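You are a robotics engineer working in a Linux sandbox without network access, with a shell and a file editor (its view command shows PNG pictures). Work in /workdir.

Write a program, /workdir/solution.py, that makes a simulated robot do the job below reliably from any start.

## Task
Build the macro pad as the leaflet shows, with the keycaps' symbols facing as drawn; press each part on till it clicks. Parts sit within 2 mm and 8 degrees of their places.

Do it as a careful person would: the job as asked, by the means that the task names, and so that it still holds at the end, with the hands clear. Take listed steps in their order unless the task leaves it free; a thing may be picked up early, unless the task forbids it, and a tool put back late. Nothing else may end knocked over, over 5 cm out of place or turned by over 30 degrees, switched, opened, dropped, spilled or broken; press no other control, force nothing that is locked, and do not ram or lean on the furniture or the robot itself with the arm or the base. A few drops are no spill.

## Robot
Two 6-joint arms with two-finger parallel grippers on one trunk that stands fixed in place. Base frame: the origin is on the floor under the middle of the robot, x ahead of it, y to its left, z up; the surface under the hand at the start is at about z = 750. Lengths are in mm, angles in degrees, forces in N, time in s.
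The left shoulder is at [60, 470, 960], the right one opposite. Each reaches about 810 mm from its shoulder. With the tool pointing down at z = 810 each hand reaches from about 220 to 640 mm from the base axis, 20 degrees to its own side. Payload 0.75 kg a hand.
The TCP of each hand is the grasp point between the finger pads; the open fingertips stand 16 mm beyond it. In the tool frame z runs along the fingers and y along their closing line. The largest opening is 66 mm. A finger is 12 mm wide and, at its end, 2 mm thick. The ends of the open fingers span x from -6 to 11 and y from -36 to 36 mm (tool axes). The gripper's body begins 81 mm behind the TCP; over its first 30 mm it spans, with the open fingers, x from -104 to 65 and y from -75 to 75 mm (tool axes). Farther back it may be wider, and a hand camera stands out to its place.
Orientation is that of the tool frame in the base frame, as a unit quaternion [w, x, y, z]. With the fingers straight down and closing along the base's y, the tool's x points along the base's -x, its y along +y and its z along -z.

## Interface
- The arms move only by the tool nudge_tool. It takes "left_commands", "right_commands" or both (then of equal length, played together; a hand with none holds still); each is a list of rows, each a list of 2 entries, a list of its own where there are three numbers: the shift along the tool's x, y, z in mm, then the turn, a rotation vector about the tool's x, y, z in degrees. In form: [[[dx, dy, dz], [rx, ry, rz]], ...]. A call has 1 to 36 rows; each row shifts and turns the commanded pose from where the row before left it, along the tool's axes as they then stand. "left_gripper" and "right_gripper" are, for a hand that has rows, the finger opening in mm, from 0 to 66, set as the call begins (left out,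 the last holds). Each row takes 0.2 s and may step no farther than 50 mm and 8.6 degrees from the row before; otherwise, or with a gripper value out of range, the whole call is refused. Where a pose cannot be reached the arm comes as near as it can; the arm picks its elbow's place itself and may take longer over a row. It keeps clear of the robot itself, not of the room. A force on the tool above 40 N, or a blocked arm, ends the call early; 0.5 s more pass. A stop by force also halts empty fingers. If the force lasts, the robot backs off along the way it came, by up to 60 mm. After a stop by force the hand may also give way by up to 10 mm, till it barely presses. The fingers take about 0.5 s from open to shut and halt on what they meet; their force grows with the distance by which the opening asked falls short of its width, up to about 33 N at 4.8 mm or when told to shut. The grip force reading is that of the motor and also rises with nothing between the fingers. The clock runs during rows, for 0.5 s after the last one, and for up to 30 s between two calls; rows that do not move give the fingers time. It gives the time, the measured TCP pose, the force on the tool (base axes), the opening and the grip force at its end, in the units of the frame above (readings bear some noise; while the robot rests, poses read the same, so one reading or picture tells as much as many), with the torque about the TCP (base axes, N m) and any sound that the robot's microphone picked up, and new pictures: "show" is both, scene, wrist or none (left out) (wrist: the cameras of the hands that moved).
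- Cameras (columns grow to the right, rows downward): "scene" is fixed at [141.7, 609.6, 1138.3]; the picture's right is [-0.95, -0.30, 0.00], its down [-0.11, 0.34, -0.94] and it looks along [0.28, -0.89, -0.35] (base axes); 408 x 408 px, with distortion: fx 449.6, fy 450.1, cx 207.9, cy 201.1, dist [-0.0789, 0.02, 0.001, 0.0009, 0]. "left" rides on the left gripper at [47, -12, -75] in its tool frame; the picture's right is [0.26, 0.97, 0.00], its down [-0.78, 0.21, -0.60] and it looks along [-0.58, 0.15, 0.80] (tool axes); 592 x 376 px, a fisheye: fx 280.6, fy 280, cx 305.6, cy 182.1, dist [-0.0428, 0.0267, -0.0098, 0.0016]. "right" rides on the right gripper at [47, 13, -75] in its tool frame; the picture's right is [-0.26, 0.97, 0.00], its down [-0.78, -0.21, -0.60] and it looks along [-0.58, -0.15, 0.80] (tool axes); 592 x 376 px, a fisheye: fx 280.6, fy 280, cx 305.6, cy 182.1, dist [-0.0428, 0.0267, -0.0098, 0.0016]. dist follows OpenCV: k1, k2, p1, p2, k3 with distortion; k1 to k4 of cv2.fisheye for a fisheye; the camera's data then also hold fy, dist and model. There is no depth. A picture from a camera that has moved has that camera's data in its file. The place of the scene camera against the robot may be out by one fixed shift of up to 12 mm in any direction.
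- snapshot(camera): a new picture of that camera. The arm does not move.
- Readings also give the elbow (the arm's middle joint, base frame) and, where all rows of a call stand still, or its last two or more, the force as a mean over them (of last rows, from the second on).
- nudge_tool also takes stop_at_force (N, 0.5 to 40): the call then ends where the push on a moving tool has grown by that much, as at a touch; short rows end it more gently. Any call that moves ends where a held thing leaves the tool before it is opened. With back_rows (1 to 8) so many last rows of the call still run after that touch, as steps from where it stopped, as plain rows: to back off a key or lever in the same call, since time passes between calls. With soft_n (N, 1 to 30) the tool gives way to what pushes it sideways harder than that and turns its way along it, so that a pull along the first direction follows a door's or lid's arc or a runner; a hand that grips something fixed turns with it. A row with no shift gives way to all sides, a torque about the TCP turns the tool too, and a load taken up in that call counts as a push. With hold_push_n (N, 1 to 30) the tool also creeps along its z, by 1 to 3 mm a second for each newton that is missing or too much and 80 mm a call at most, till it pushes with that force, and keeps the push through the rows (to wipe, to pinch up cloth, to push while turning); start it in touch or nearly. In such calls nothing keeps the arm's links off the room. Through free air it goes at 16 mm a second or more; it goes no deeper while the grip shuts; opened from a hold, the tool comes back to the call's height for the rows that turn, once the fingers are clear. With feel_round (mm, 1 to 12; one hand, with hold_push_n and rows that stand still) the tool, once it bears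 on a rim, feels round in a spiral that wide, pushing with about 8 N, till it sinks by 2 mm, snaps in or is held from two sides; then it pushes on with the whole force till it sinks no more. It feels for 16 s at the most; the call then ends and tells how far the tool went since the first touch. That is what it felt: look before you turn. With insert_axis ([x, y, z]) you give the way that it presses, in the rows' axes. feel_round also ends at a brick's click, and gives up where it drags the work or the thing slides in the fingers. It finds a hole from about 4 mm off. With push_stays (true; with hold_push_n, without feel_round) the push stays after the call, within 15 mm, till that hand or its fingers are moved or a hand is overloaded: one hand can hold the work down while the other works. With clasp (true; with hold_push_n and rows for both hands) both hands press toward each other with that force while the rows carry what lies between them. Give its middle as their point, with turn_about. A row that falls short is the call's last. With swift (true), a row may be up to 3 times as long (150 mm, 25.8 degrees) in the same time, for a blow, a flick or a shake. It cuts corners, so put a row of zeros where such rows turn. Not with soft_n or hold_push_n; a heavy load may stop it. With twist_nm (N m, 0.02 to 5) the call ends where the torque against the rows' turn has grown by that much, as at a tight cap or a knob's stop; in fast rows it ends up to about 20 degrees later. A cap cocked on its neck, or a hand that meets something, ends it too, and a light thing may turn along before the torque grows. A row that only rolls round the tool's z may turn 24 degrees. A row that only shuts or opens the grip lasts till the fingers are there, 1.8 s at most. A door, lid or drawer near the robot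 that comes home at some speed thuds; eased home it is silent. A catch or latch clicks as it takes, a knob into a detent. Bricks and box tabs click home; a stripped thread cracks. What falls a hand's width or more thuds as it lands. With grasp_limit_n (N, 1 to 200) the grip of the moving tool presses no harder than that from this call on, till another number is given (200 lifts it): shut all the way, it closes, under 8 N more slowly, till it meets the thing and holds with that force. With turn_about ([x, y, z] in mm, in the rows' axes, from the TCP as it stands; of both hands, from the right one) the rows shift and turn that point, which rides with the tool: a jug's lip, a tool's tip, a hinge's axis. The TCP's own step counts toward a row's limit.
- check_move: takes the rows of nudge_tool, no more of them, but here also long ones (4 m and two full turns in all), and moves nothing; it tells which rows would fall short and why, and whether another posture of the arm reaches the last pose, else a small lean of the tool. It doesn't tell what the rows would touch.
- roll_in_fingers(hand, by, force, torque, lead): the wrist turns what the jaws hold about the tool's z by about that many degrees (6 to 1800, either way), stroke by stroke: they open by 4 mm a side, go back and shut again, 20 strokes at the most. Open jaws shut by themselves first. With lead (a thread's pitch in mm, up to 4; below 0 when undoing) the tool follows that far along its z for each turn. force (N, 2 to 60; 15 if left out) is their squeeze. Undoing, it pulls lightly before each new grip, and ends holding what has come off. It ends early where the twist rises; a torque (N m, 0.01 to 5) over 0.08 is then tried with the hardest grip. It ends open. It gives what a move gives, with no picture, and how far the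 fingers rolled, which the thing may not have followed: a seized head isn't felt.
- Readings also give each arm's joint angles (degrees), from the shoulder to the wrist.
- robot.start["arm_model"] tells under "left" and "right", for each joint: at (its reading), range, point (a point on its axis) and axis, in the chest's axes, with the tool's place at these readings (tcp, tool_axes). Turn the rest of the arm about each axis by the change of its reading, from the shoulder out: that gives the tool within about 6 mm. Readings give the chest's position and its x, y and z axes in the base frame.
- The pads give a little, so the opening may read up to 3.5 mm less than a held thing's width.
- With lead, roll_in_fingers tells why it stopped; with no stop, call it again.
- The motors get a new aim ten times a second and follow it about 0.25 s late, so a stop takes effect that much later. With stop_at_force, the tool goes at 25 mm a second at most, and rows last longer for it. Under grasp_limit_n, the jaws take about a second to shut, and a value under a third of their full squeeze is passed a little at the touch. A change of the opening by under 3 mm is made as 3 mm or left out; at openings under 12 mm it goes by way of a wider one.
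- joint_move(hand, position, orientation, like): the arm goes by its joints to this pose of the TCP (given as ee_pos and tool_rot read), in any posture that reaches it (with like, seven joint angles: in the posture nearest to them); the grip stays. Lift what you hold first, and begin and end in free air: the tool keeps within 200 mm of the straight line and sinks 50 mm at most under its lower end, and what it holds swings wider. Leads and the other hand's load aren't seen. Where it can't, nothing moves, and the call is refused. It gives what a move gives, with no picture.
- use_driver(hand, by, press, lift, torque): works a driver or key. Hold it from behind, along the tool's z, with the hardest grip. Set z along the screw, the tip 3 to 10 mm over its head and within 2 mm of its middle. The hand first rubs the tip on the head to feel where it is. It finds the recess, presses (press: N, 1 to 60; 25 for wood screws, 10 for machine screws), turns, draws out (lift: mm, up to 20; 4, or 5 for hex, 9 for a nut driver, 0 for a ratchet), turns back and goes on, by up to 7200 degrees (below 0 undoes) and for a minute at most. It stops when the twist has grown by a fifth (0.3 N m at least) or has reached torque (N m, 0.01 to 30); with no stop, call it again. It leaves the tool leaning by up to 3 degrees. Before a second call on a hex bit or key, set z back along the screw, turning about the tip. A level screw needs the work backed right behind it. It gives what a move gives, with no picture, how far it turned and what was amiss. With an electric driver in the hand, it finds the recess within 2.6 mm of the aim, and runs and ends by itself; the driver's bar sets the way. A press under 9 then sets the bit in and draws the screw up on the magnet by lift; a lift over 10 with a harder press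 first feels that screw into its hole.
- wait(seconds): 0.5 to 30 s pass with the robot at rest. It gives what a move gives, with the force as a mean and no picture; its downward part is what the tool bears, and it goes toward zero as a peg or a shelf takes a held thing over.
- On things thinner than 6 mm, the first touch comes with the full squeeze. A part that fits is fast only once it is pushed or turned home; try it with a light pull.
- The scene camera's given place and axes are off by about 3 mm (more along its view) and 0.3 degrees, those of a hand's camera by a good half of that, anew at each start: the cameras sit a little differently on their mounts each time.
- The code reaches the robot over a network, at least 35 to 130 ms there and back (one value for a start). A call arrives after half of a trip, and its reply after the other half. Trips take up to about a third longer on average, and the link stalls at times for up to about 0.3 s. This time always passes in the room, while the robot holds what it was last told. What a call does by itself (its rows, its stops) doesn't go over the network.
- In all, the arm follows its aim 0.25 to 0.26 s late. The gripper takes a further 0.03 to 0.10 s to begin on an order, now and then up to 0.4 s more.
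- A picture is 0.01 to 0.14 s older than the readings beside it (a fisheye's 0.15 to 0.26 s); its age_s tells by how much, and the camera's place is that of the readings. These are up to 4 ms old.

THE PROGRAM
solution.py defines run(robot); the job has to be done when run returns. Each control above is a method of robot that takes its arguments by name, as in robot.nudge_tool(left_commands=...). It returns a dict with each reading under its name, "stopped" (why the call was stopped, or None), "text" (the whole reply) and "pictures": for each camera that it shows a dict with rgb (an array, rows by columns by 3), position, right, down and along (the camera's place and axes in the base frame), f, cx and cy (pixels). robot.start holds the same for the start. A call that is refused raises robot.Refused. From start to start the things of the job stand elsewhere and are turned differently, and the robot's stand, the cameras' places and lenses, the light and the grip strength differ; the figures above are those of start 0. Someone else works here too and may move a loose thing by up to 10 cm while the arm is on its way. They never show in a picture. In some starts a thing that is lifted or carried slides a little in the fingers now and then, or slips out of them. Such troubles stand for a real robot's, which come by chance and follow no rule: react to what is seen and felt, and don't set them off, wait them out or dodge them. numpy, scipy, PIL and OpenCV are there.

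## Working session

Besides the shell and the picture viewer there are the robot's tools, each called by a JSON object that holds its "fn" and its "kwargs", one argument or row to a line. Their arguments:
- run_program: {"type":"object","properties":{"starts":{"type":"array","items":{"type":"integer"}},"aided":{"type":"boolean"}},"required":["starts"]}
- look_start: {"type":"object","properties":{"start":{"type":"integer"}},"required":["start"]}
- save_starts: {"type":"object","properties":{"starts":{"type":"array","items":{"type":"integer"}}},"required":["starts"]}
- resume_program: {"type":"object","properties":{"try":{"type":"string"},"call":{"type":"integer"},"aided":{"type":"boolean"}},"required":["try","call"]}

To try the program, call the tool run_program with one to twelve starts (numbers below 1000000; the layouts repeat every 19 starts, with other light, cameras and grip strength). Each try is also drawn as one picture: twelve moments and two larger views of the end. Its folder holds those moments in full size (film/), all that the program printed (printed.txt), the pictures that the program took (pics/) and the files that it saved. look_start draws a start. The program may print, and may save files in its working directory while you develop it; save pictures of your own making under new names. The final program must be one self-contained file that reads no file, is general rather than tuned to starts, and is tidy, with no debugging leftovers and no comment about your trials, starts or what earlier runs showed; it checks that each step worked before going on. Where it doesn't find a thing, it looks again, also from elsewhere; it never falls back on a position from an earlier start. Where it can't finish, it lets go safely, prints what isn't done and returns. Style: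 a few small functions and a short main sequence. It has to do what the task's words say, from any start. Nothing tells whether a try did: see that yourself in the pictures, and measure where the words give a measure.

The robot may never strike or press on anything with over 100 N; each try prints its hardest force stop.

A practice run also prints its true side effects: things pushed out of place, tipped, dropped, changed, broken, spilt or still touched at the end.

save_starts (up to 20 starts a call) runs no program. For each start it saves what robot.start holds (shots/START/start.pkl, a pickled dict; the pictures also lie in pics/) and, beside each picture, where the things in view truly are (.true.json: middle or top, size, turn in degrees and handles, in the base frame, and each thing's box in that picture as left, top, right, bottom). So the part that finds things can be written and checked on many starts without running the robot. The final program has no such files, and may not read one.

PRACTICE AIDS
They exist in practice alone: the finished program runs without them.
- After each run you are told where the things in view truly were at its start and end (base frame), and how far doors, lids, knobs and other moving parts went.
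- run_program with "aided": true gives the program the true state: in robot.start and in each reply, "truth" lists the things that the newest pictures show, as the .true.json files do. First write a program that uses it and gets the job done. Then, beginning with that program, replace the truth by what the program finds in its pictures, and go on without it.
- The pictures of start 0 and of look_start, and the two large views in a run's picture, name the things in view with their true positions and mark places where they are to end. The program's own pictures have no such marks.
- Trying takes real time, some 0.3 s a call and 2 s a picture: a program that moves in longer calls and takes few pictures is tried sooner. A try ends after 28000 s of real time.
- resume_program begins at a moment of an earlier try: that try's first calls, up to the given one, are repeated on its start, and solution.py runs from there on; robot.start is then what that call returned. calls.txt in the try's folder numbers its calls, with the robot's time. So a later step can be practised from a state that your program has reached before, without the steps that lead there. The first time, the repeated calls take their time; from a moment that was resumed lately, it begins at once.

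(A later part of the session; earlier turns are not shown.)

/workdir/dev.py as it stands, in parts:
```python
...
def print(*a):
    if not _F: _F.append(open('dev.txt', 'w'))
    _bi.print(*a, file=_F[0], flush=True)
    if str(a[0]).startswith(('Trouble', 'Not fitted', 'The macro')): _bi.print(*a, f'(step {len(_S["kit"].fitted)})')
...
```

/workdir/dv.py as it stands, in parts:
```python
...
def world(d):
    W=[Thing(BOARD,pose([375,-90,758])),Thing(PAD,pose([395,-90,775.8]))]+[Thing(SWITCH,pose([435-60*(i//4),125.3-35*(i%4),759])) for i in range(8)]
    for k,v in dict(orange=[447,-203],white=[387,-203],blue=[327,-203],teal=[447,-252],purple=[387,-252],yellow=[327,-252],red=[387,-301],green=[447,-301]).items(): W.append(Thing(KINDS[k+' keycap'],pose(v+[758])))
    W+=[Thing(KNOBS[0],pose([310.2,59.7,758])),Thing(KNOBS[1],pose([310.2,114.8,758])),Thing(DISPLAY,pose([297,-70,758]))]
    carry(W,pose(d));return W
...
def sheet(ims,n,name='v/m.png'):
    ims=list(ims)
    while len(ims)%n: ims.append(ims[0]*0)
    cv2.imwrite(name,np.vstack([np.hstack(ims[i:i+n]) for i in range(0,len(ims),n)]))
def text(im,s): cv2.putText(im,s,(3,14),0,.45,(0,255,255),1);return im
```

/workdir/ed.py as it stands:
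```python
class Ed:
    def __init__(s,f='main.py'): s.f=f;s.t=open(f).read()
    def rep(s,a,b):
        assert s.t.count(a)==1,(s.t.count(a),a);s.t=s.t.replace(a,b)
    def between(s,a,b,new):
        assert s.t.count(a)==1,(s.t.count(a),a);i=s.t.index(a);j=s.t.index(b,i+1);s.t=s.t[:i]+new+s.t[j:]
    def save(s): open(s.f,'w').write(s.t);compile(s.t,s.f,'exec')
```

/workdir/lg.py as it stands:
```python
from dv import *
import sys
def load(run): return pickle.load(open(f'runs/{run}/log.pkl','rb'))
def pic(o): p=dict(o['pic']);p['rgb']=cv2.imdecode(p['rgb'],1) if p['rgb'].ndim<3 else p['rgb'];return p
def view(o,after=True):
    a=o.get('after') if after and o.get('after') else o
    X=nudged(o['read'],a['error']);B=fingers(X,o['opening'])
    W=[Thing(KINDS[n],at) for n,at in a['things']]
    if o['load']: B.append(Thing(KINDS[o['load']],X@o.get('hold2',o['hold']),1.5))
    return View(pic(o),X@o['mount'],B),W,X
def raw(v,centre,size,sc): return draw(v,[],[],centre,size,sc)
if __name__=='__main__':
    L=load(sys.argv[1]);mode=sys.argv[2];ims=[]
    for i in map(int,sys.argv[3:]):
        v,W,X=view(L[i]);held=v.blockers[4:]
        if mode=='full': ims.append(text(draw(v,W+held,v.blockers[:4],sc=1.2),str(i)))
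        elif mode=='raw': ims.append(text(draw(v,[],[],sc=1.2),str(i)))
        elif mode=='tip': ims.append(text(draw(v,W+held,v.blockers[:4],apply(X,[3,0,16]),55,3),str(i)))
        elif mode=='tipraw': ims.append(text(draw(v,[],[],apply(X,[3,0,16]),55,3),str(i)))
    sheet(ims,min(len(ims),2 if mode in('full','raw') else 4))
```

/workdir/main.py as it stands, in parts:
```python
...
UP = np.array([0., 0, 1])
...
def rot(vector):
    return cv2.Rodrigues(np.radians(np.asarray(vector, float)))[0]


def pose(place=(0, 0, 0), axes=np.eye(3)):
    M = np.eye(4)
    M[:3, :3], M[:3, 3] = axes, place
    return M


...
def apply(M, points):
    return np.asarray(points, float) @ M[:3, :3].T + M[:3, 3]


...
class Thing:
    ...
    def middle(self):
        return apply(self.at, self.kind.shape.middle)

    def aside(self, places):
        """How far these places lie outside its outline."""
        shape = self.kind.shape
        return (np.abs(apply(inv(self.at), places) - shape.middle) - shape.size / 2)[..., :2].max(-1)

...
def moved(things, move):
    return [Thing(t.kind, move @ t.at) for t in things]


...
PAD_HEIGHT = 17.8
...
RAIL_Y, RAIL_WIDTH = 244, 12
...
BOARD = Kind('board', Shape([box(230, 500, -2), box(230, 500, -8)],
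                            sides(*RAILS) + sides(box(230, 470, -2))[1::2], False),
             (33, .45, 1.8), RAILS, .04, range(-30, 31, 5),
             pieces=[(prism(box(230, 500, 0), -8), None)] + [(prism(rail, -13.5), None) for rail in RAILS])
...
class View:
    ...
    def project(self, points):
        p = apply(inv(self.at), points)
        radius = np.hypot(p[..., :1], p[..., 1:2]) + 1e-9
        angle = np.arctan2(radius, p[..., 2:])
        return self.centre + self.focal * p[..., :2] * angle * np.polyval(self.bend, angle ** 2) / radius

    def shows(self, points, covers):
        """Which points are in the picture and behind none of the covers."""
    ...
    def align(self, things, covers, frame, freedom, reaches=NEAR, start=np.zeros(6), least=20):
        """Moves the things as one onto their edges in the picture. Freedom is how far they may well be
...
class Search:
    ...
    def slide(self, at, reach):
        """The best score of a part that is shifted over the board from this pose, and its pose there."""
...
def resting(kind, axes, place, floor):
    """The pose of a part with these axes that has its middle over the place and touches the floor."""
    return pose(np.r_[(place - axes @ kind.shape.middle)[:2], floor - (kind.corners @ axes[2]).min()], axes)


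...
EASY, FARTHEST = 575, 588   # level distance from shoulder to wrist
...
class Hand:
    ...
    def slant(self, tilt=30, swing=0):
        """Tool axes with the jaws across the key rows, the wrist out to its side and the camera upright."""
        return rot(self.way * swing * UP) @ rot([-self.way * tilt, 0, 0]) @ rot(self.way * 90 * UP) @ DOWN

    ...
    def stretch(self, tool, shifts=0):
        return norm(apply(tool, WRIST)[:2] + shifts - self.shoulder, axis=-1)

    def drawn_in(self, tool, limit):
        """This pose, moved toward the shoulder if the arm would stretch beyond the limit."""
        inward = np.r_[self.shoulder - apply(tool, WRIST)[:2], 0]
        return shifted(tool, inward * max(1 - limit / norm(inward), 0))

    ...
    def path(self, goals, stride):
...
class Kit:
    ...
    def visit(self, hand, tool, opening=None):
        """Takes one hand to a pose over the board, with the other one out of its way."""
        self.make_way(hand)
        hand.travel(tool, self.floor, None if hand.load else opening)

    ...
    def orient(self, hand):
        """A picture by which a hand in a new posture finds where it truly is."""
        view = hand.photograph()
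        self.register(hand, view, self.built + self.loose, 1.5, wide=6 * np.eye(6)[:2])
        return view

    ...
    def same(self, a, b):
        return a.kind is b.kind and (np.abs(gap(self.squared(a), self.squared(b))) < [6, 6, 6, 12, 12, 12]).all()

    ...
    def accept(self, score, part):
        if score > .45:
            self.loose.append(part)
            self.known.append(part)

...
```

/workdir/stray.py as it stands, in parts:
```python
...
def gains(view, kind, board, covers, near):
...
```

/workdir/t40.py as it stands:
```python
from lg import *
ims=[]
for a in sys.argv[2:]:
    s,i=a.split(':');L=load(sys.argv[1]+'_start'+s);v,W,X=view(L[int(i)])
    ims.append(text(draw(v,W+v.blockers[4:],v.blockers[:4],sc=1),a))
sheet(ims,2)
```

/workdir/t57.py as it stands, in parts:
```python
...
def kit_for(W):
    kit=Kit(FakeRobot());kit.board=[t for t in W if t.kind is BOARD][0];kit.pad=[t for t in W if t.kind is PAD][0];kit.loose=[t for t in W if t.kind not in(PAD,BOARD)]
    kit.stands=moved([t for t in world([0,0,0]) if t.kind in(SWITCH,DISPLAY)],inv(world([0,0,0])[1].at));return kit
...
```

```bash
cd /workdir && grep -E "sight#|HUNT|SURVEY" runs/037_start3002/dev.txt | cut -c1-150 | sed -n 1,30p; python - <<'EOF'
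import sys; sys.path.insert(0,'/workdir')
from lg import *
L=load('037_start3002')
print([i for i,o in enumerate(L) if o['truth'] and any('knob' in t['name'] for t in o['truth'])][:5])
for o in L[30:37]: print([(t['name'],t['centre'],t['tilt']) for t in o['truth'] if 'knob' in t['name']])
EOF
python t40.py 037 3002:21 3002:24 3002:25 3002:26 4017:17 4017:19
```

```text
  sight#1 c5 right [] board True seen 8 missing before 19 [ 1.2 -5.4  4.5  1.4  0.2 -0.2]
  sight#2 c7 right [0.92] board True seen 5 missing before 12 [ 3.2 -6.5  3.7  1.  -0.1 -0.4]
  sight#3 c9 right [0.9] board True seen 9 missing before 11 [ 3.5 -5.7  3.4  1.   0.  -0.1]
  sight#4 c12 left [] board True seen 7 missing before 11 [-0.6 -4.3  3.4 -1.3  3.   4.7]
  sight#5 c14 left [0.8] board True seen 6 missing before 4 [-2.8 -5.7  3.3 -1.   2.4  5. ]
  sight#6 c16 left [0.82] board True seen 7 missing before 2 [-3.2 -5.1  3.6 -1.   2.4  4.7]
  sight#7 c19 right [0.87] board True seen 8 missing before 1 [ 4.8 -6.6  2.7  1.2 -0.2 -0.2]
  sight#8 c21 right [0.91] board True seen 5 missing before 1 [ 4.2 -7.2  3.1  1.  -0.3 -0.3]
  sight#9 c23 right [0.96] board True seen 3 missing before 1 [-0.3 -5.8  5.   1.3  0.4 -0.3]
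  sight#10 c25 right [0.9] board True seen 7 missing before 1 [ 0.8 -4.2  4.   1.4  0.2  0. ]
  sight#11 c27 right [0.84] board True seen 8 missing before 0 [ 2.2 -5.6  3.9  1.1  0.1 -0.3]
  sight#12 c30 left [0.78] board True seen 10 missing before 0 [-3.5 -4.8  3.4 -1.   2.2  5. ]
  sight#13 c32 left [0.84] board True seen 8 missing before 0 [-3.7 -6.3  3.4 -0.8  2.2  5. ]
  sight#14 c34 left [0.74] board True seen 6 missing before 0 [-0.6 -5.9  3.5 -1.   2.8  4.9]
  sight#15 c36 left [0.86] board True seen 7 missing before 0 [-2.1 -3.5  3.1 -1.2  2.6  4.3]
  sight#16 c38 left [0.83] board True seen 10 missing before 0 [-2.4 -5.2  3.4 -1.2  2.3  4.8]
SURVEY [('pad', 393, -91, 0), ('board', 372, -91, 0), ('red key', 385, -302, -1), ('green k', 445, -302, 0), ('orange ', 445, -204, -1), ('yellow ', 3
  sight#21 c57 right [] board True seen 9 missing before 19 [-1.9  0.2  0.8  1.5  0.3 -1.5]
  sight#22 c59 right [0.91] board True seen 4 missing before 12 [-2.3  0.  -0.3  1.2 -0.1 -1.6]
  sight#23 c61 right [0.87] board True seen 8 missing before 11 [-1.6 -0.4 -0.3  1.1 -0.  -1.4]
  sight#24 c64 left [] board True seen 8 missing before 11 [-0.9  1.8 -0.  -1.5  2.9  3.2]
  sight#25 c66 left [0.79] board True seen 5 missing before 3 [-0.9 -0.1 -0.  -0.7  2.4  3.7]
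  sight#26 c68 left [0.78] board True seen 9 missing before 2 [-1.1 -0.5  0.3 -0.8  2.2  3.5]
  sight#27 c71 right [0.87] board True seen 9 missing before 1 [-1.9 -1.5 -1.4  1.1 -0.2 -1.4]
  sight#28 c73 right [0.9] board True seen 4 missing before 1 [-2.6  0.2 -0.8  0.8 -0.5 -1.7]
  sight#29 c75 right [0.92] board True seen 2 missing before 1 [-2.5  2.   1.3  1.5  0.5 -1.6]
  sight#30 c77 right [0.87] board True seen 5 missing before 1 [-2.2 -0.5  0.2  1.5  0.2 -1.2]
  sight#31 c79 right [0.88] board True seen 7 missing before 1 [-2.   0.1 -0.1  1.2  0.  -1.6]
  sight#32 c82 left [0.67] board True seen 9 missing before 1 [-0.1 -0.1  0.7 -0.9  2.1  3.6]
  sight#33 c84 left [0.81] board True seen 6 missing before 1 [-0.1  0.4  0.1 -0.6  2.2  3.7]
[]
[]
[]
[]
[]
[]
[]
[]
```

View /workdir/v/m.png

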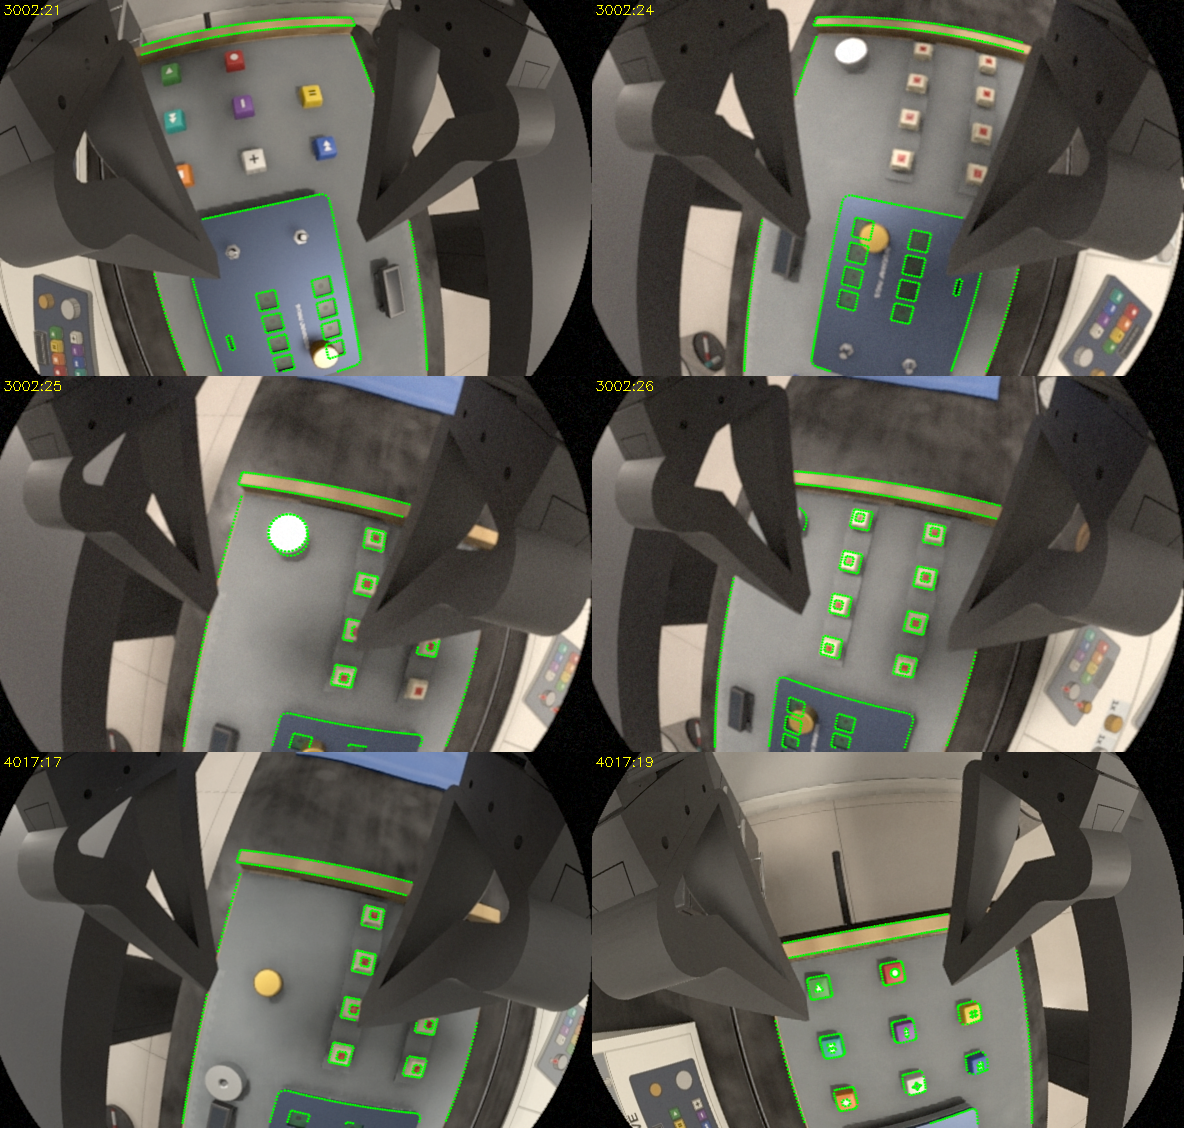

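```bash
cd /workdir && cat > e1.py <<'EOF'
from ed import Ed
e=Ed()
e.between("    def locate(self, place, floors):","def resting(",'''    def poses(self, place, floors):
        """The poses in which the part may rest near this place, with their scores, the best first."""
        return sorted((self.slide(resting(self.kind, rot(yaw * UP) @ rot([0, tilt, 0]), place, floor), 15)
                       for floor, tilt, yaw in itertools.product(floors, self.kind.tilts, range(0, 360, 20))),
                      key=lambda t: -t[0])

    def locate(self, place, floors):
        """The part near this place, in the pose that suits its colours and edges best, and that score."""
        found = []
        for _, at in self.poses(place, floors)[:24]:
            part = Thing(self.kind, at)
            match, move = self.view.align([part], self.covers, pose(part.middle), (3, 3, .7, 6, 6, 8))
            found.append(((2 * self.slide(move @ at, 0)[0] + match) / 3, Thing(self.kind, move @ at)))
        return max(found, key=lambda f: f[0])

    def spots(self, board, pad, cell=2):
        """Places on and beside the board where a patch of the part's colour and size stands out, the best first."""
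        grid = np.mgrid[-145:126:cell, -290:291:cell, 8:9].transpose(1, 2, 3, 0)[:, :, 0]
        places = apply(board.at, grid)
        places[pad.aside(places) < 0] += PAD_HEIGHT * UP
        uv = (self.view.project(places) + self.BORDER).astype(np.float32)
        alike = cv2.remap(self.gains[..., 0].clip(0), uv, None, cv2.INTER_LINEAR)
        alike *= self.view.shows(places.reshape(-1, 3), self.view.blockers).reshape(alike.shape)
        size = np.median(self.kind.shape.size) / cell
        score = cv2.GaussianBlur(alike, (0, 0), size / 4) - cv2.GaussianBlur(alike, (0, 0), size)
        score[(np.abs(grid[..., 0]) > 115) | (np.abs(grid[..., 1]) > RAIL_Y - 12)] /= 3
        peaks = (score == cv2.dilate(score, np.ones((9, 9)))) & (score > .02)
        return places[peaks][np.argsort(-score[peaks])]


''')
e.between("        spots = [spot for view in views","    def accept(",'''        found = []
        for place in self.suspects(kind, views):
            if len(found) < 5 and all(f[0] < .75 and norm((place - f[2])[:2]) > 14 for f in found):
                found.append((*self.inspect(kind, place), place))
        if found:
            self.accept(*max(found, key=lambda f: f[0])[:2])

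    def suspects(self, kind, views):
        """The places where such a part seems to lie, the likeliest first."""
        searches = [self.search(view, kind, Thing(kind, view.at)) for view in views]
        rough = [search.poses(place, self.floors(place))[0]
                 for search in searches for place in search.spots(self.board, self.pad)[:4]]
        return [Thing(kind, at).middle for score, at in sorted(rough, key=lambda r: -r[0]) if score > 0]

    def floors(self, place):
        """The heights on which something near this place may lie."""
        tops = [(self.floor - 8, -99)] + [(t.place[2] + t.kind.top, t.aside(place)) for t in [self.board] + self.built]
        lowest = max(z for z, aside in tops if aside < -8)
        return {round(z, 1) for z, aside in tops if aside < 8 and z >= lowest}

    def inspect(self, kind, place):
        """Looks from above at how a part lies near this place. Gives a score and the part."""
        hand = min(self.hands, key=lambda h: h.stretch(pose(place, h.slant())) + 1000 * bool(h.load))
        self.visit(hand, hand.drawn_in(pose([max(place[0], 270), *place[1:]], hand.slant()), EASY), 55)
        return self.search(self.orient(hand), kind, Thing(kind, pose(place))).locate(place, self.floors(place))

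''')
e.save()
EOF
python e1.py && cat > t60.py <<'EOF'
# hunts replayed on the survey views of a run
from t57 import *
import re
def hunts(run):
    L=load(run);ids=[];out=[];inspect=None
    for l in open(f'runs/{run}/dev.txt'):
        m=re.match(r'  sight#(\d+)',l)
        if m: ids.append(int(m[1]))
        if l.startswith('HUNT'): out.append((list(ids),KINDS[l[5:].strip()]))
        if l.startswith('SURVEY'): ids=[]
    return L,out
def kit_at(L,ids,kind):
    v,W,X=view(L[ids[-1]]);n=L[ids[-1]]['fitted'];kit=kit_for(W);kit.fitted=W[1:1+n]
    nominal=moved(world([0,0,0]),kit.pad.at@inv(world([0,0,0])[1].at))
    kit.loose=[t for t in W[1+n:] if t.kind is not BOARD and any(kit.same(t,k) for k in nominal)]
    return kit
if __name__=='__main__':
  ims=[]
  for s in sys.argv[2:]:
    L,H=hunts(f'{sys.argv[1]}_start{s}')
    for ids,kind in H[:3]:
        kit=kit_at(L,ids,kind);views=[view(L[i])[0] for i in ids];t0=time.time()
        searches=[kit.search(v,kind,Thing(kind,v.at)) for v in views]
        rough=sorted([(*S.poses(p,kit.floors(p))[0],S.view,k) for S in searches for k,p in enumerate(S.spots(kit.board,kit.pad)[:4])],key=lambda r:-r[0]);F=[]
        for r in rough:
            if all(norm(Thing(kind,r[1]).middle[:2]-Thing(kind,f[1]).middle[:2])>14 for f in F): F.append(r)
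        print(s,ids[0],len(ids),kind.name,f'{time.time()-t0:.1f}s',[(round(f[0],2),f[3],*Thing(kind,f[1]).middle.round().astype(int).tolist()) for f in F[:4]])
        ims+=[text(raw(f[2],Thing(kind,f[1]).middle,25,2),f'{s} {f[0]:.2f}') for f in F[:3]]
  sheet(ims,12)
EOF
python t60.py 037 1007 1015 1012 1013 2014 2000 2002 2013 3002 4017 5016 5002
```

```text
1007 12 16 switch 22.0s [(np.float64(1.05), 0, 396, -3, 763), (np.float64(0.81), 3, 225, 29, 755), (np.float64(0.75), 2, 227, -70, 756), (np.float64(0.75), 2, 227, -127, 756)]
1007 60 16 switch 21.2s [(np.float64(0.96), 0, 398, 16, 764), (np.float64(0.82), 3, 217, -127, 755), (np.float64(0.8), 3, 227, 27, 755), (np.float64(0.76), 2, 227, -72, 755)]
1015 23 16 switch 22.2s [(np.float64(0.99), 0, 417, 65, 766), (np.float64(0.79), 3, 226, 83, 757), (np.float64(0.79), 3, 225, -64, 758), (np.float64(0.78), 1, 223, -129, 757)]
1015 66 16 switch 22.9s [(np.float64(0.86), 0, 321, 18, 765), (np.float64(0.78), 1, 224, -131, 757), (np.float64(0.75), 3, 228, -97, 758), (np.float64(0.72), 3, 223, -189, 757)]
1012 22 16 switch 24.1s [(np.float64(1.02), 0, 424, 122, 766), (np.float64(0.8), 2, 276, 37, 766), (np.float64(0.79), 3, 274, -127, 757), (np.float64(0.78), 1, 276, -13, 757)]
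1012 64 16 switch 24.0s [(np.float64(0.92), 0, 426, 75, 765), (np.float64(0.81), 3, 277, 36, 766), (np.float64(0.8), 3, 279, -9, 757), (np.float64(0.8), 2, 277, 134, 758)]
1013 15 6 switch 8.2s [(np.float64(0.98), 0, 401, -47, 766), (np.float64(0.71), 2, 226, -82, 758), (np.float64(0.7), 3, 220, -286, 758), (np.float64(0.46), 0, 263, -16, 758)]
1013 30 16 switch 24.0s [(np.float64(1.0), 0, 395, -48, 766), (np.float64(0.8), 3, 218, -13, 758), (np.float64(0.77), 2, 217, -296, 757), (np.float64(0.73), 3, 218, -203, 757)]
1013 60 16 switch 23.0s [(np.float64(0.98), 0, 420, -31, 765), (np.float64(0.79), 3, 226, -19, 758), (np.float64(0.75), 3, 225, -92, 757), (np.float64(0.75), 2, 223, -205, 757)]
2014 21 16 switch 23.1s [(np.float64(0.89), 3, 298, -367, 756), (np.float64(0.85), 3, 225, 24, 755), (np.float64(0.82), 3, 225, -71, 755), (np.float64(0.81), 3, 224, -99, 755)]
2014 53 16 purple keycap 1.8s [(np.float64(0.89), 0, 375, -186, 761)]
2014 53 16 switch 23.6s [(np.float64(0.81), 3, 227, 23, 755), (np.float64(0.8), 1, 300, -368, 755), (np.float64(0.74), 1, 226, -73, 755), (np.float64(0.73), 3, 225, -186, 755)]
2000 27 6 teal keycap 0.7s [(np.float64(0.88), 0, 464, -254, 764), (np.float64(-0.02), 1, 260, -187, 766), (np.float64(-0.46), 0, 390, -94, 784)]
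2000 39 6 teal keycap 1.0s [(np.float64(0.88), 0, 464, -259, 764), (np.float64(-0.08), 0, 427, -59, 785), (np.float64(-0.33), 2, 385, -104, 785), (np.float64(-0.48), 0, 429, -79, 785)]
2000 51 10 teal keycap 1.3s [(np.float64(0.88), 0, 463, -258, 764), (np.float64(-0.36), 0, 391, -98, 785), (np.float64(-0.47), 1, 429, -78, 785), (np.float64(-0.62), 2, 429, -52, 785)]
2002 30 14 green keycap 1.2s [(np.float64(0.91), 0, 428, -132, 763)]
2002 52 14 green keycap 1.3s [(np.float64(0.93), 0, 425, -127, 762)]
2002 74 14 green keycap 1.3s [(np.float64(0.91), 0, 425, -126, 762)]
2013 26 16 blue keycap 4.6s [(np.float64(0.99), 0, 293, -75, 763), (np.float64(0.77), 0, 288, -60, 763), (np.float64(0.3), 2, 337, 10, 781), (np.float64(0.29), 3, 333, -57, 781)]
2013 48 16 blue keycap 4.3s [(np.float64(0.97), 0, 292, -69, 762), (np.float64(0.82), 1, 287, -53, 762), (np.float64(0.31), 2, 338, 17, 780), (np.float64(0.31), 2, 392, -61, 780)]
2013 70 16 blue keycap 4.6s [(np.float64(0.98), 0, 293, -69, 762), (np.float64(0.79), 0, 288, -54, 762), (np.float64(0.31), 2, 338, 16, 780), (np.float64(0.3), 3, 393, -58, 780)]
3002 21 16 small knob 8.6s [(np.float64(0.79), 0, 365, -43, 780), (np.float64(0.42), 1, 270, -332, 764), (np.float64(0.38), 3, 345, -338, 756), (np.float64(0.37), 1, 306, -338, 756)]
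3002 43 16 small knob 7.8s [(np.float64(0.75), 0, 371, -45, 780), (np.float64(0.42), 1, 275, -335, 764), (np.float64(0.38), 2, 328, -335, 764), (np.float64(0.37), 0, 477, -340, 756)]
3002 65 16 small knob 8.4s [(np.float64(0.77), 0, 371, -46, 780), (np.float64(0.44), 1, 269, -340, 756), (np.float64(0.4), 1, 312, -341, 756), (np.float64(0.37), 2, 327, -335, 764)]
4017 13 10 large knob 4.0s [(np.float64(0.99), 2, 286, 27, 765), (np.float64(0.87), 0, 213, -181, 757), (np.float64(0.84), 1, 220, -27, 764), (np.float64(0.84), 3, 224, 162, 764)]
4017 30 10 large knob 4.0s [(np.float64(1.01), 2, 287, 29, 765), (np.float64(0.92), 0, 290, 43, 765), (np.float64(0.86), 3, 283, 91, 765), (np.float64(0.85), 0, 220, -179, 757)]
4017 47 16 large knob 6.6s [(np.float64(0.99), 2, 288, 29, 765), (np.float64(0.88), 2, 325, -99, 765), (np.float64(0.85), 1, 286, -55, 765), (np.float64(0.84), 0, 219, -179, 757)]
5016 11 16 display 17.3s [(np.float64(1.06), 1, 489, -45, 766), (np.float64(1.06), 0, 494, 63, 766), (np.float64(1.06), 0, 251, -105, 766), (np.float64(1.05), 1, 493, -12, 766)]
5016 47 16 display 16.6s [(np.float64(1.08), 2, 504, 54, 766), (np.float64(1.05), 2, 254, -106, 758), (np.float64(1.05), 1, 498, -38, 766), (np.float64(1.05), 3, 256, 20, 758)]
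5016 79 11 display 11.1s [(np.float64(1.09), 2, 266, -102, 759), (np.float64(1.05), 1, 515, -16, 759), (np.float64(1.05), 1, 513, 44, 759), (np.float64(1.04), 2, 508, 60, 767)]
5002 13 16 display 17.9s [(np.float64(1.03), 0, 530, -131, 761), (np.float64(1.03), 1, 524, -44, 769), (np.float64(1.0), 2, 523, -115, 769), (np.float64(1.0), 0, 530, 117, 769)]
5002 48 16 display 17.2s [(np.float64(1.06), 1, 498, -39, 769), (np.float64(1.01), 0, 499, -123, 761), (np.float64(1.0), 0, 499, -4, 769), (np.float64(1.0), 2, 502, 19, 769)]
5002 76 16 display 17.2s [(np.float64(1.06), 0, 525, -132, 761), (np.float64(1.04), 2, 527, -48, 761), (np.float64(1.04), 2, 526, -23, 767), (np.float64(1.02), 1, 523, -106, 769)]
```

View /workdir/v/m.png

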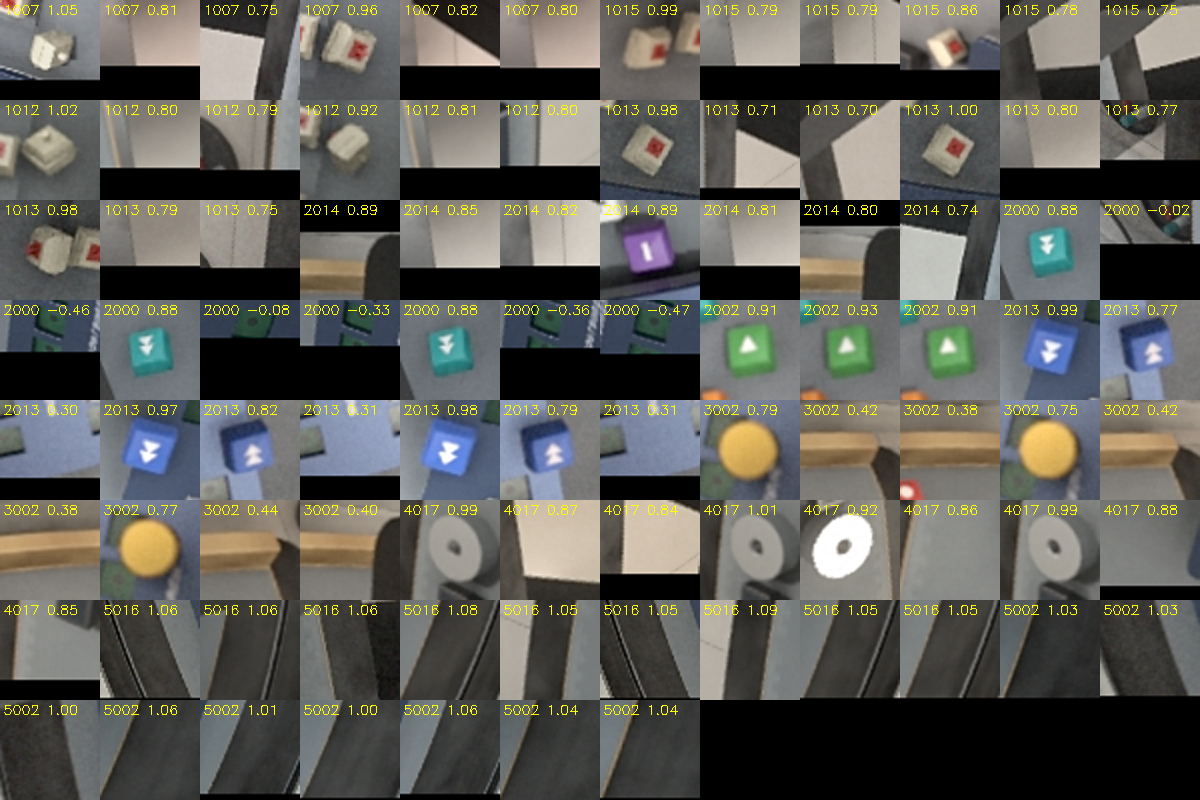

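```bash
cd /workdir && grep -vE "sight#" runs/037_start2014/dev.txt | cut -c1-230 | sed -n 1,75p
```

```text
PLAN [('switch', (-37, 13.975)), ('purple keycap', (-37, 13.975))]
  mount right 0.92
  mount left 0.97
SURVEY [('pad', 393, -91, 0), ('board', 372, -91, 0), ('red key', 385, -302, -1), ('switch', 373, 55, 0), ('switch', 433, 19, -1), ('yellow ', 324, -253, 0), ('white k', 385, -204, -1), ('teal ke', 445, -253, 0), ('green k', 445, 
===== 0 switch [432.7 124.4 765.1] tilt 0 yaw -0 c16 FIT left tilt 30 stretch 443 roll 90 at [433. 130. 781.] open 24 cost 42 crowd 0
  look#7 c18 t=39 [0.87, 0.87] err [ 0.5  0.1 -0.9 -1.2  2.2  4.1] switch [432.8 124.3 756.2] -0.2 tip [ 2.  -2.5 79.6]
  look#8 c20 t=42 [0.83, 0.96] err [ 0.9  0.4 -0.6 -0.9  2.1  4.3] switch [432.8 124.3 756.2] -0.1 tip [ 2.7 -2.4 30.8]
     settle 22 [-1.04  1.34 -1.3 ] lag [ 1.5  1.8 -0.5]
  look#9 c43 t=60 [0.79, 0.92] err [ 0.7  0.6 -0.7 -0.9  1.9  4.3] switch [432.8 124.3 756.2] -0.2 tip [ 1.  -2.2 11.6]
     settle 5 [-0.3  -0.24 -0.04] lag [ 0.6  3.1 -1.1]
  look#10 c49 t=65 [0.78, 0.92] err [ 0.8  0.5 -0.8 -0.8  1.8  4.3] switch [432.8 124.3 756.2] -0.5 tip [ 0.6 -0.5 10.4]
     settle 6 [-0.32 -0.61  0.41] lag [-1.   0.6  0.3]
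  look#11 c56 t=70 [0.76, 0.83] err [ 0.8  0.7 -0.3 -0.7  1.7  4.3] switch [432.8 124.3 756.2] -0.6 tip [ 0.4 -0.1 10.5]
  GRIP left 13.3 15.1 moved [-0.9 -0.3 -0.2] tip [-0.   -0.05 10.5 ] key switch [434.0, 125.0, 768.0] yaw -90.0 tilt 0
  look#12 c60 t=77 [0.92, 0.96] err [-0.7  0.6 -0.6 -1.1  2.4  3.7] pad [392.7 -91.  773. ] -0.1 tip 
     hold 0.91 [-0.9 -1.  56.  -4.8 -1.4  0.6] tip [ 0.2  0.3 10.5] open 13.3 tool [ 0.4 -0.2 -0. ] key switch [357.0, -77.0, 833.0] yaw -90.0 tilt 7
  look#13 c62 t=80 [0.95, 0.97] err [ 0.1  0.7 -0.5 -0.9  2.3  3.8] pad [392.7 -91.  773. ] -0.1 tip 
     hold 1.0 [ 3.2 -1.6 23.3 -5.8 -2.7  0.8] tip [ 0.1  0.3 10.5] open 13.3 tool [ 0.2 -0.5  0.1] key switch [361.0, -77.0, 800.0] yaw -90.0 tilt 7
     settle 15 [ 0.48  0.44 -0.22] lag [ 1.  -1.2  1.2]
  look#14 c78 t=92 [0.95, 0.97] err [ 0.1  0.4 -0.7 -0.8  2.4  3.9] pad [392.7 -91.  773. ] -0.1 tip 
     hold 0.97 [-0.5 -0.7  7.7 -5.1 -1.9  1.2] tip [ 0.2  0.3 10.4] open 13.3 tool [ 0.7 -0.   0.2] key switch [357.0, -76.0, 785.0] yaw -89.0 tilt 7
  SQUEEZE 12.9 29.9
   TEXT the left tool went since the first touch: [-2.5, 3.6, -3.8]
  PUSH c80 switch feel [-1.4 -0.   1.6 -7.7 -3.6  2. ] [6.1, -7.1, 9.9] 12.9 dt 17.7 clicked False
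  RELAX [ 0.1 -0.2  0.  -0.1 -0.   0.2] [-0.3, 0.8, 6.1] None
  look#15 c82 t=113 [0.76, 0.92] err [ 1.7 -0.4 -0.5 -1.3  3.1  4.6] pad [392.7 -91.  773. ] 0.0 tip 
     hold 0.9 [ -0.1  -1.1   2.  -10.6  -0.8   1.7] tip [ 0.2 -0.1 10.3] open 13.3 tool [-2.4 -1.1  1.8] key switch [357.0, -75.0, 780.0] yaw -90.0 tilt 13
  PUSH c83 switch 28 [  0.   -1.3   1.9 -11.1  -0.9   1.6] [1.8, -1.5, 14.1] 13.3 dt 1.1 clicked False
  PUSH c84 switch 23 [  0.1  -1.5   1.9 -11.5  -1.3   1.8] [1.2, 0.5, 16.1] 13.3 dt 1.0 clicked False
  PUSH c85 switch 21 [  0.2  -1.8   1.9 -12.1  -1.6   1.7] [1.0, 1.5, 19.2] 12.9 dt 0.9 clicked False
  PUSH c86 switch 18 [  0.3  -2.2   1.6 -12.5  -1.9   1.7] [-1.5, 5.6, 25.2] 12.9 dt 0.9 clicked False
  PUSH c87 switch 12 [  0.4  -2.4   1.6 -13.3  -2.4   1.8] [-0.7, 4.1, 30.5] 12.9 dt 1.0 clicked False
  PUSH c88 switch 6 [  0.3  -2.6   1.6 -13.9  -2.6   1.8] [0.3, 1.2, 31.0] 12.9 dt 1.0 clicked False
   TEXT stopped in row 2 (left hand): the force on the tool changed by as much as was asked; the commanded pose now lies on the row's line, as far along as the tool got
  PUSH c89 switch 6 [ -0.3  -2.6   1.9 -14.1  -2.7   1.8] [-0.9, 1.9, 1.9] 12.9 dt 1.0 clicked False
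  PUSH c90 switch 35 [ -0.2  -2.8   1.9 -14.6  -3.1   1.6] [2.4, -1.5, 6.7] 12.9 dt 1.0 clicked False
  PUSH c91 switch 30 [ -0.2  -2.9   1.9 -15.1  -3.5   1.7] [2.1, 0.1, 10.2] 12.9 dt 1.0 clicked False
  PUSH c92 switch 27 [ -0.2  -3.1   1.9 -15.5  -3.6   1.6] [-1.1, 3.6, 13.6] 12.9 dt 0.9 clicked False
  PUSH c93 switch 23 [ -0.1  -3.4   2.  -16.2  -4.    1.7] [-2.5, 6.2, 18.8] 12.9 dt 1.0 clicked False
  PUSH c94 switch 18 [  0.1  -3.6   1.8 -16.9  -4.5   1.7] [-0.1, 3.4, 20.3] 12.9 dt 0.9 clicked False
  PUSH c95 switch 17 [  0.1  -3.9   1.8 -17.3  -4.7   1.8] [-1.5, 4.6, 24.2] 12.9 dt 1.0 clicked False
  PUSH c96 switch 13 [  0.2  -4.2   1.7 -17.9  -5.    1.8] [-2.6, 7.3, 29.6] 12.9 dt 0.9 clicked False
  RELAX [-0.1  0.1  0.1 -0.  -0.  -0.1] [-2.7, 5.4, 9.6] None
  look#16 c98 t=128 [0.79, 0.93] err [ 2.4  1.7 -0.5 -1.5  3.2  4.4] pad [392.6 -91.  773. ] 0.2 tip 
     hold 0.79 [  0.6  -1.3   2.1 -13.2  -3.7   0.8] tip [ 0.2 -0.1 10. ] open 12.9 tool [-10.   -5.2   1.8] key switch [357.0, -76.0, 780.0] yaw -90.0 tilt 15
  GRIP left 14.6 29.7 moved [1.2 1.  0.6] tip [ 0.24 -0.05  9.99] key switch [356.0, -76.0, 780.0] yaw -88.0 tilt 4
  look#17 c102 t=133 [0.7, 0.74] err [ 3.3  0.9 -0.2 -1.7  3.8  4.5] pad [392.5 -90.9 773. ] 0.4 tip [-37.   19.3   3.5]
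     settle 10 [-0.29  0.94  0.21] lag [ 4.5 -4.3 24. ]
  TOP c113 40 [ 1.1 -2.2  4.2] [5.3, -5.9, -2.0] clicked False
  TOP c114 39 [ 1.7 -2.   3.3] [2.2, -3.9, 0.7] clicked False
  TOP c115 36 [ 1.5 -2.   2.2] [2.5, -2.3, 2.0] clicked False
  TOP c116 35 [ 0.6 -0.3 -1.6] [1.0, -1.8, 3.8] clicked False
  TOP c117 33 [ 1.   0.9 -5.3] [1.8, -1.9, 6.3] clicked False
  TOP c118 31 [ 0.8  0.8 -5.7] [0.0, 2.0, 10.2] clicked False
  TOP c119 27 [ 0.8  0.6 -6.4] [-1.5, 4.2, 14.6] clicked False
  TOP c120 22 [ 0.5  0.4 -7.6] [-2.4, 3.8, 16.8] clicked False
  TOP c121 20 [ 0.5  0.2 -7.7] [-2.3, 6.7, 22.6] clicked False
  TOP c122 14 [ 0.4  0.2 -7.7] [0.3, 1.4, 23.4] clicked False
  TOP c123 14 [ 0.3  0.  -7.7] [-0.2, 2.0, 25.6] clicked False
  TOP c124 11 [ 0.3  0.  -7.6] [1.0, 0.2, 30.0] clicked False
  TOP c125 7 [ 0.2 -0.1 -7.6] [0.5, 1.7, 33.3] clicked False
  RELAX [ 0.   0.   0.2 -0.1  0.3  0.2] [-1.3, 4.6, 11.6] None
  GRIP left 14.6 29.8 moved [-0.1  0.1  0.3] tip [ 0.24 -0.05  9.99] key switch [356.0, -75.0, 783.0] yaw -88.0 tilt 20
  look#18 c129 t=159 [0.69, 0.78] err [ 3.8  2.3 -0.3 -1.7  3.7  4.5] pad [392.5 -90.8 773. ] 0.5 tip [-37.4  19.3   3.4]
     settle 6 [0.39 0.61 0.8 ] lag [ 4.6 -7.4 26.2]
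  TOP c136 40 [-0.3 -2.2  3.9] [5.1, -7.3, -3.6] clicked False
  TOP c137 40 [-0.6 -2.5  3.7] [4.1, -5.2, -0.5] clicked False
  TOP c138 38 [ 0.6 -3.3  4.3] [1.4, -1.6, 2.0] clicked False
  TOP c139 35 [-0.4 -2.2 -0.1] [1.6, -1.1, 3.0] clicked False
  TOP c140 34 [-1.3 -1.2 -4.7] [0.4, 0.1, 3.7] clicked False
  TOP c141 33 [-1.3 -1.  -5.4] [1.3, -0.7, 7.8] clicked False
  TOP c142 29 [-1.3 -1.  -5.8] [-0.3, 1.7, 10.8] clicked False
  TOP c143 26 [-1.2 -1.1 -6.4] [-0.8, 3.2, 15.6] clicked False
  TOP c144 21 [-1.  -1.2 -6.7] [1.3, -1.5, 14.7] clicked False
  TOP c145 22 [-0.9 -1.4 -6.9] [0.0, 0.7, 18.6] clicked False
```

```bash
cd /workdir && ls runs/037_start2014 | head; sed -n 95,118p runs/037_start2014/calls.txt | cut -c1-330; grep -vE "sight#" runs/037_start2014/dev.txt | cut -c1-200 | sed -n 76,125p | grep -v TOP
```

```text
calls.txt
dev.txt
film
film.png
log.pkl
pics
printed.txt
solution.py
95 124.8 s nudge_tool
96 125.8 s nudge_tool
97 126.7 s nudge_tool
98 127.5 s joint_move
99 128.3 s nudge_tool
100 129.9 s nudge_tool
101 131.2 s nudge_tool
102 132.6 s nudge_tool
103 133.4 s nudge_tool
104 134.6 s nudge_tool
105 135.7 s nudge_tool
106 136.7 s nudge_tool
107 137.4 s nudge_tool
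108 138.2 s nudge_tool
109 138.9 s nudge_tool
110 139.7 s nudge_tool
111 140.4 s nudge_tool
112 141.2 s nudge_tool
113 141.9 s nudge_tool
114 142.9 s nudge_tool
115 143.8 s nudge_tool
116 144.8 s nudge_tool
117 145.8 s nudge_tool
118 146.7 s nudge_tool
  RELAX [ 0.2 -0.2  0.1 -0.1  0.6  0.3] [-1.3, 1.5, 8.1] None
  GRIP left 14.6 30.0 moved [-0.1  0.1  0.2] tip [ 0.24 -0.05  9.99] key switch [355.0, -77.0, 785.0] yaw -89.0 tilt 33
  look#19 c153 t=182 [0.75, 0.83] err [ 4.1  2.8 -0.5 -1.5  3.8  4.5] pad [392.4 -90.7 773. ] 0.6 tip [-38.6  16.    3.6]
     settle 16 [-0.2   0.46  0.83] lag [ 1.9 -4.9 22.2]
   TEXT stopped in row 2 (left hand): the force on the tool changed by as much as was asked; the commanded pose now lies on the row's line, as far along as the tool got
  RELAX [ 0.   0.1  0.  -0.1  0.3  0. ] [0.1, 0.7, 6.4] None
Trouble: the switch did not click
RECOVER 1 c184
   TEXT heard: thud
HUNT switch
  orient#37 c227 [0.91] err [-0.8  1.1  1.5  1.3  0.6 -1.5] roll -87 99.7
  INSPECT#37 c227 t=295 [0.91] [ 238. -128.  763.] score 0.19 switch [ 252.8 -117.   756.4] tilt 179 yaw -91 | blue keycap [328.0, -204.0, 764.0] yaw -90.0 tilt 0
  orient#38 c229 [0.94] err [-0.6  1.2  0.9  1.2  0.4 -1.5] roll -83 95.4
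  INSPECT#38 c229 t=297 [0.94] [ 238. -146.  763.] score 0.22 switch [ 238.5 -133.8  755.4] tilt 139 yaw 105 | blue keycap [328.0, -204.0, 764.0] yaw -90.0 tilt 0
  orient#39 c231 [0.79] err [-1.5  2.   0.6  1.2  0.4 -1.4] roll -106 113.0
  INSPECT#39 c231 t=300 [0.79] [238. -66. 763.] score 0.19 switch [253.4 -55.4 756.4] tilt 179 yaw 91 | key switch [376.0, 19.0, 768.0] yaw -90.0 tilt 0
  orient#40 c234 [0.76] err [ 0.2  0.  -2.2 -0.5  1.6  4.5] roll 94 103.4
  INSPECT#40 c234 t=308 [0.76] [238.  92. 763.] score 0.05 switch [239.4  77.3 756.3] tilt 179 yaw 88 | key switch [376.0, 89.0, 768.0] yaw -90.0 tilt 0
  orient#41 c237 [0.7] err [-1.4  1.9  1.6  1.3  0.9 -1.4] roll -118 122.3
  INSPECT#41 c237 t=316 [0.7] [238. -22. 763.] score 0.17 switch [253.2  -8.5 755.4] tilt 138 yaw -97 | key switch [376.0, 19.0, 768.0] yaw -90.0 tilt 0
SURVEY [('pad', 392, -91, 0), ('board', 373, -92, 0), ('teal ke', 446, -254, 1), ('switch', 373, 18, -1), ('orange ', 445, -205, 0), ('blue ke', 325, -205, 1), ('yellow ', 325, -254, 1), ('green k', 4
===== 0 switch [373.5 123.6 765.3] tilt 0 yaw 1 c238 FIT left tilt 30 stretch 394 roll 86 at [373. 130. 782.] open 24 cost 42 crowd 0
  look#42 c240 t=323 [0.87, 0.98] err [ 0.4  0.8 -0.5 -1.1  2.1  4.4] switch [373.4 123.4 756.3] -0.4 tip [-6.   5.2 68.1]
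  look#43 c242 t=326 [0.79, 0.97] err [ 1.1  0.8 -0.4 -0.7  2.1  4.5] switch [373.4 123.4 756.3] 0.3 tip [-1.9  1.7 21.4]
     settle 6 [-0.27  0.4   0.23] lag [ 2.7 -2.8  6.5]
  look#44 c249 t=332 [0.79, 0.93] err [ 1.   0.7  0.3 -0.3  2.   4.6] switch [373.3 123.4 756.3] 0.7 tip [ 0.3 -1.5 10.9]
  GRIP left 13.3 13.7 moved [-0.2 -0.4  0.1] tip [-0.02 -1.48 10.88] key switch [376.0, 124.0, 768.0] yaw -90.0 tilt 0
  look#45 c253 t=339 [0.94, 0.99] err [-0.5  0.8 -0.6 -0.9  2.2  3.8] pad [391.7 -91.3 773.1] 0.1 tip 
     hold 0.95 [-2.5  4.3 45.  -4.  -1.1  0. ] tip [ 0.1 -1.4 10.8] open 13.3 tool [ 1.5  0.3 -0.3] key switch [355.0, -72.0, 823.0] yaw -90.0 tilt 5
  look#46 c255 t=341 [0.96, 0.97] err [-0.1  0.7 -0.6 -0.8  2.2  3.9] pad [391.6 -91.3 773.1] 0.1 tip 
     hold 0.97 [-0.1  2.3 13.2 -4.  -1.2 -0. ] tip [ 0.2 -1.4 10.7] open 13.3 tool [ 1.3 -0.  -0. ] key switch [357.0, -74.0, 791.0] yaw -90.0 tilt 6
     settle 22 [0.49 0.06 0.92] lag [ 1.6 -3.4 12. ]
```

```bash
cd /workdir && python lg.py 037_start2014 tip 14 15 16 17 18 19 && cp v/m.png v/a.png && python lg.py 037_start2014 tipraw 14 15 16 17 18 19 && python -c "
import cv2,numpy as np
cv2.imwrite('v/m.png',np.vstack([cv2.imread('v/a.png'),cv2.imread('v/m.png')]))"
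```

```text
(no output)
```

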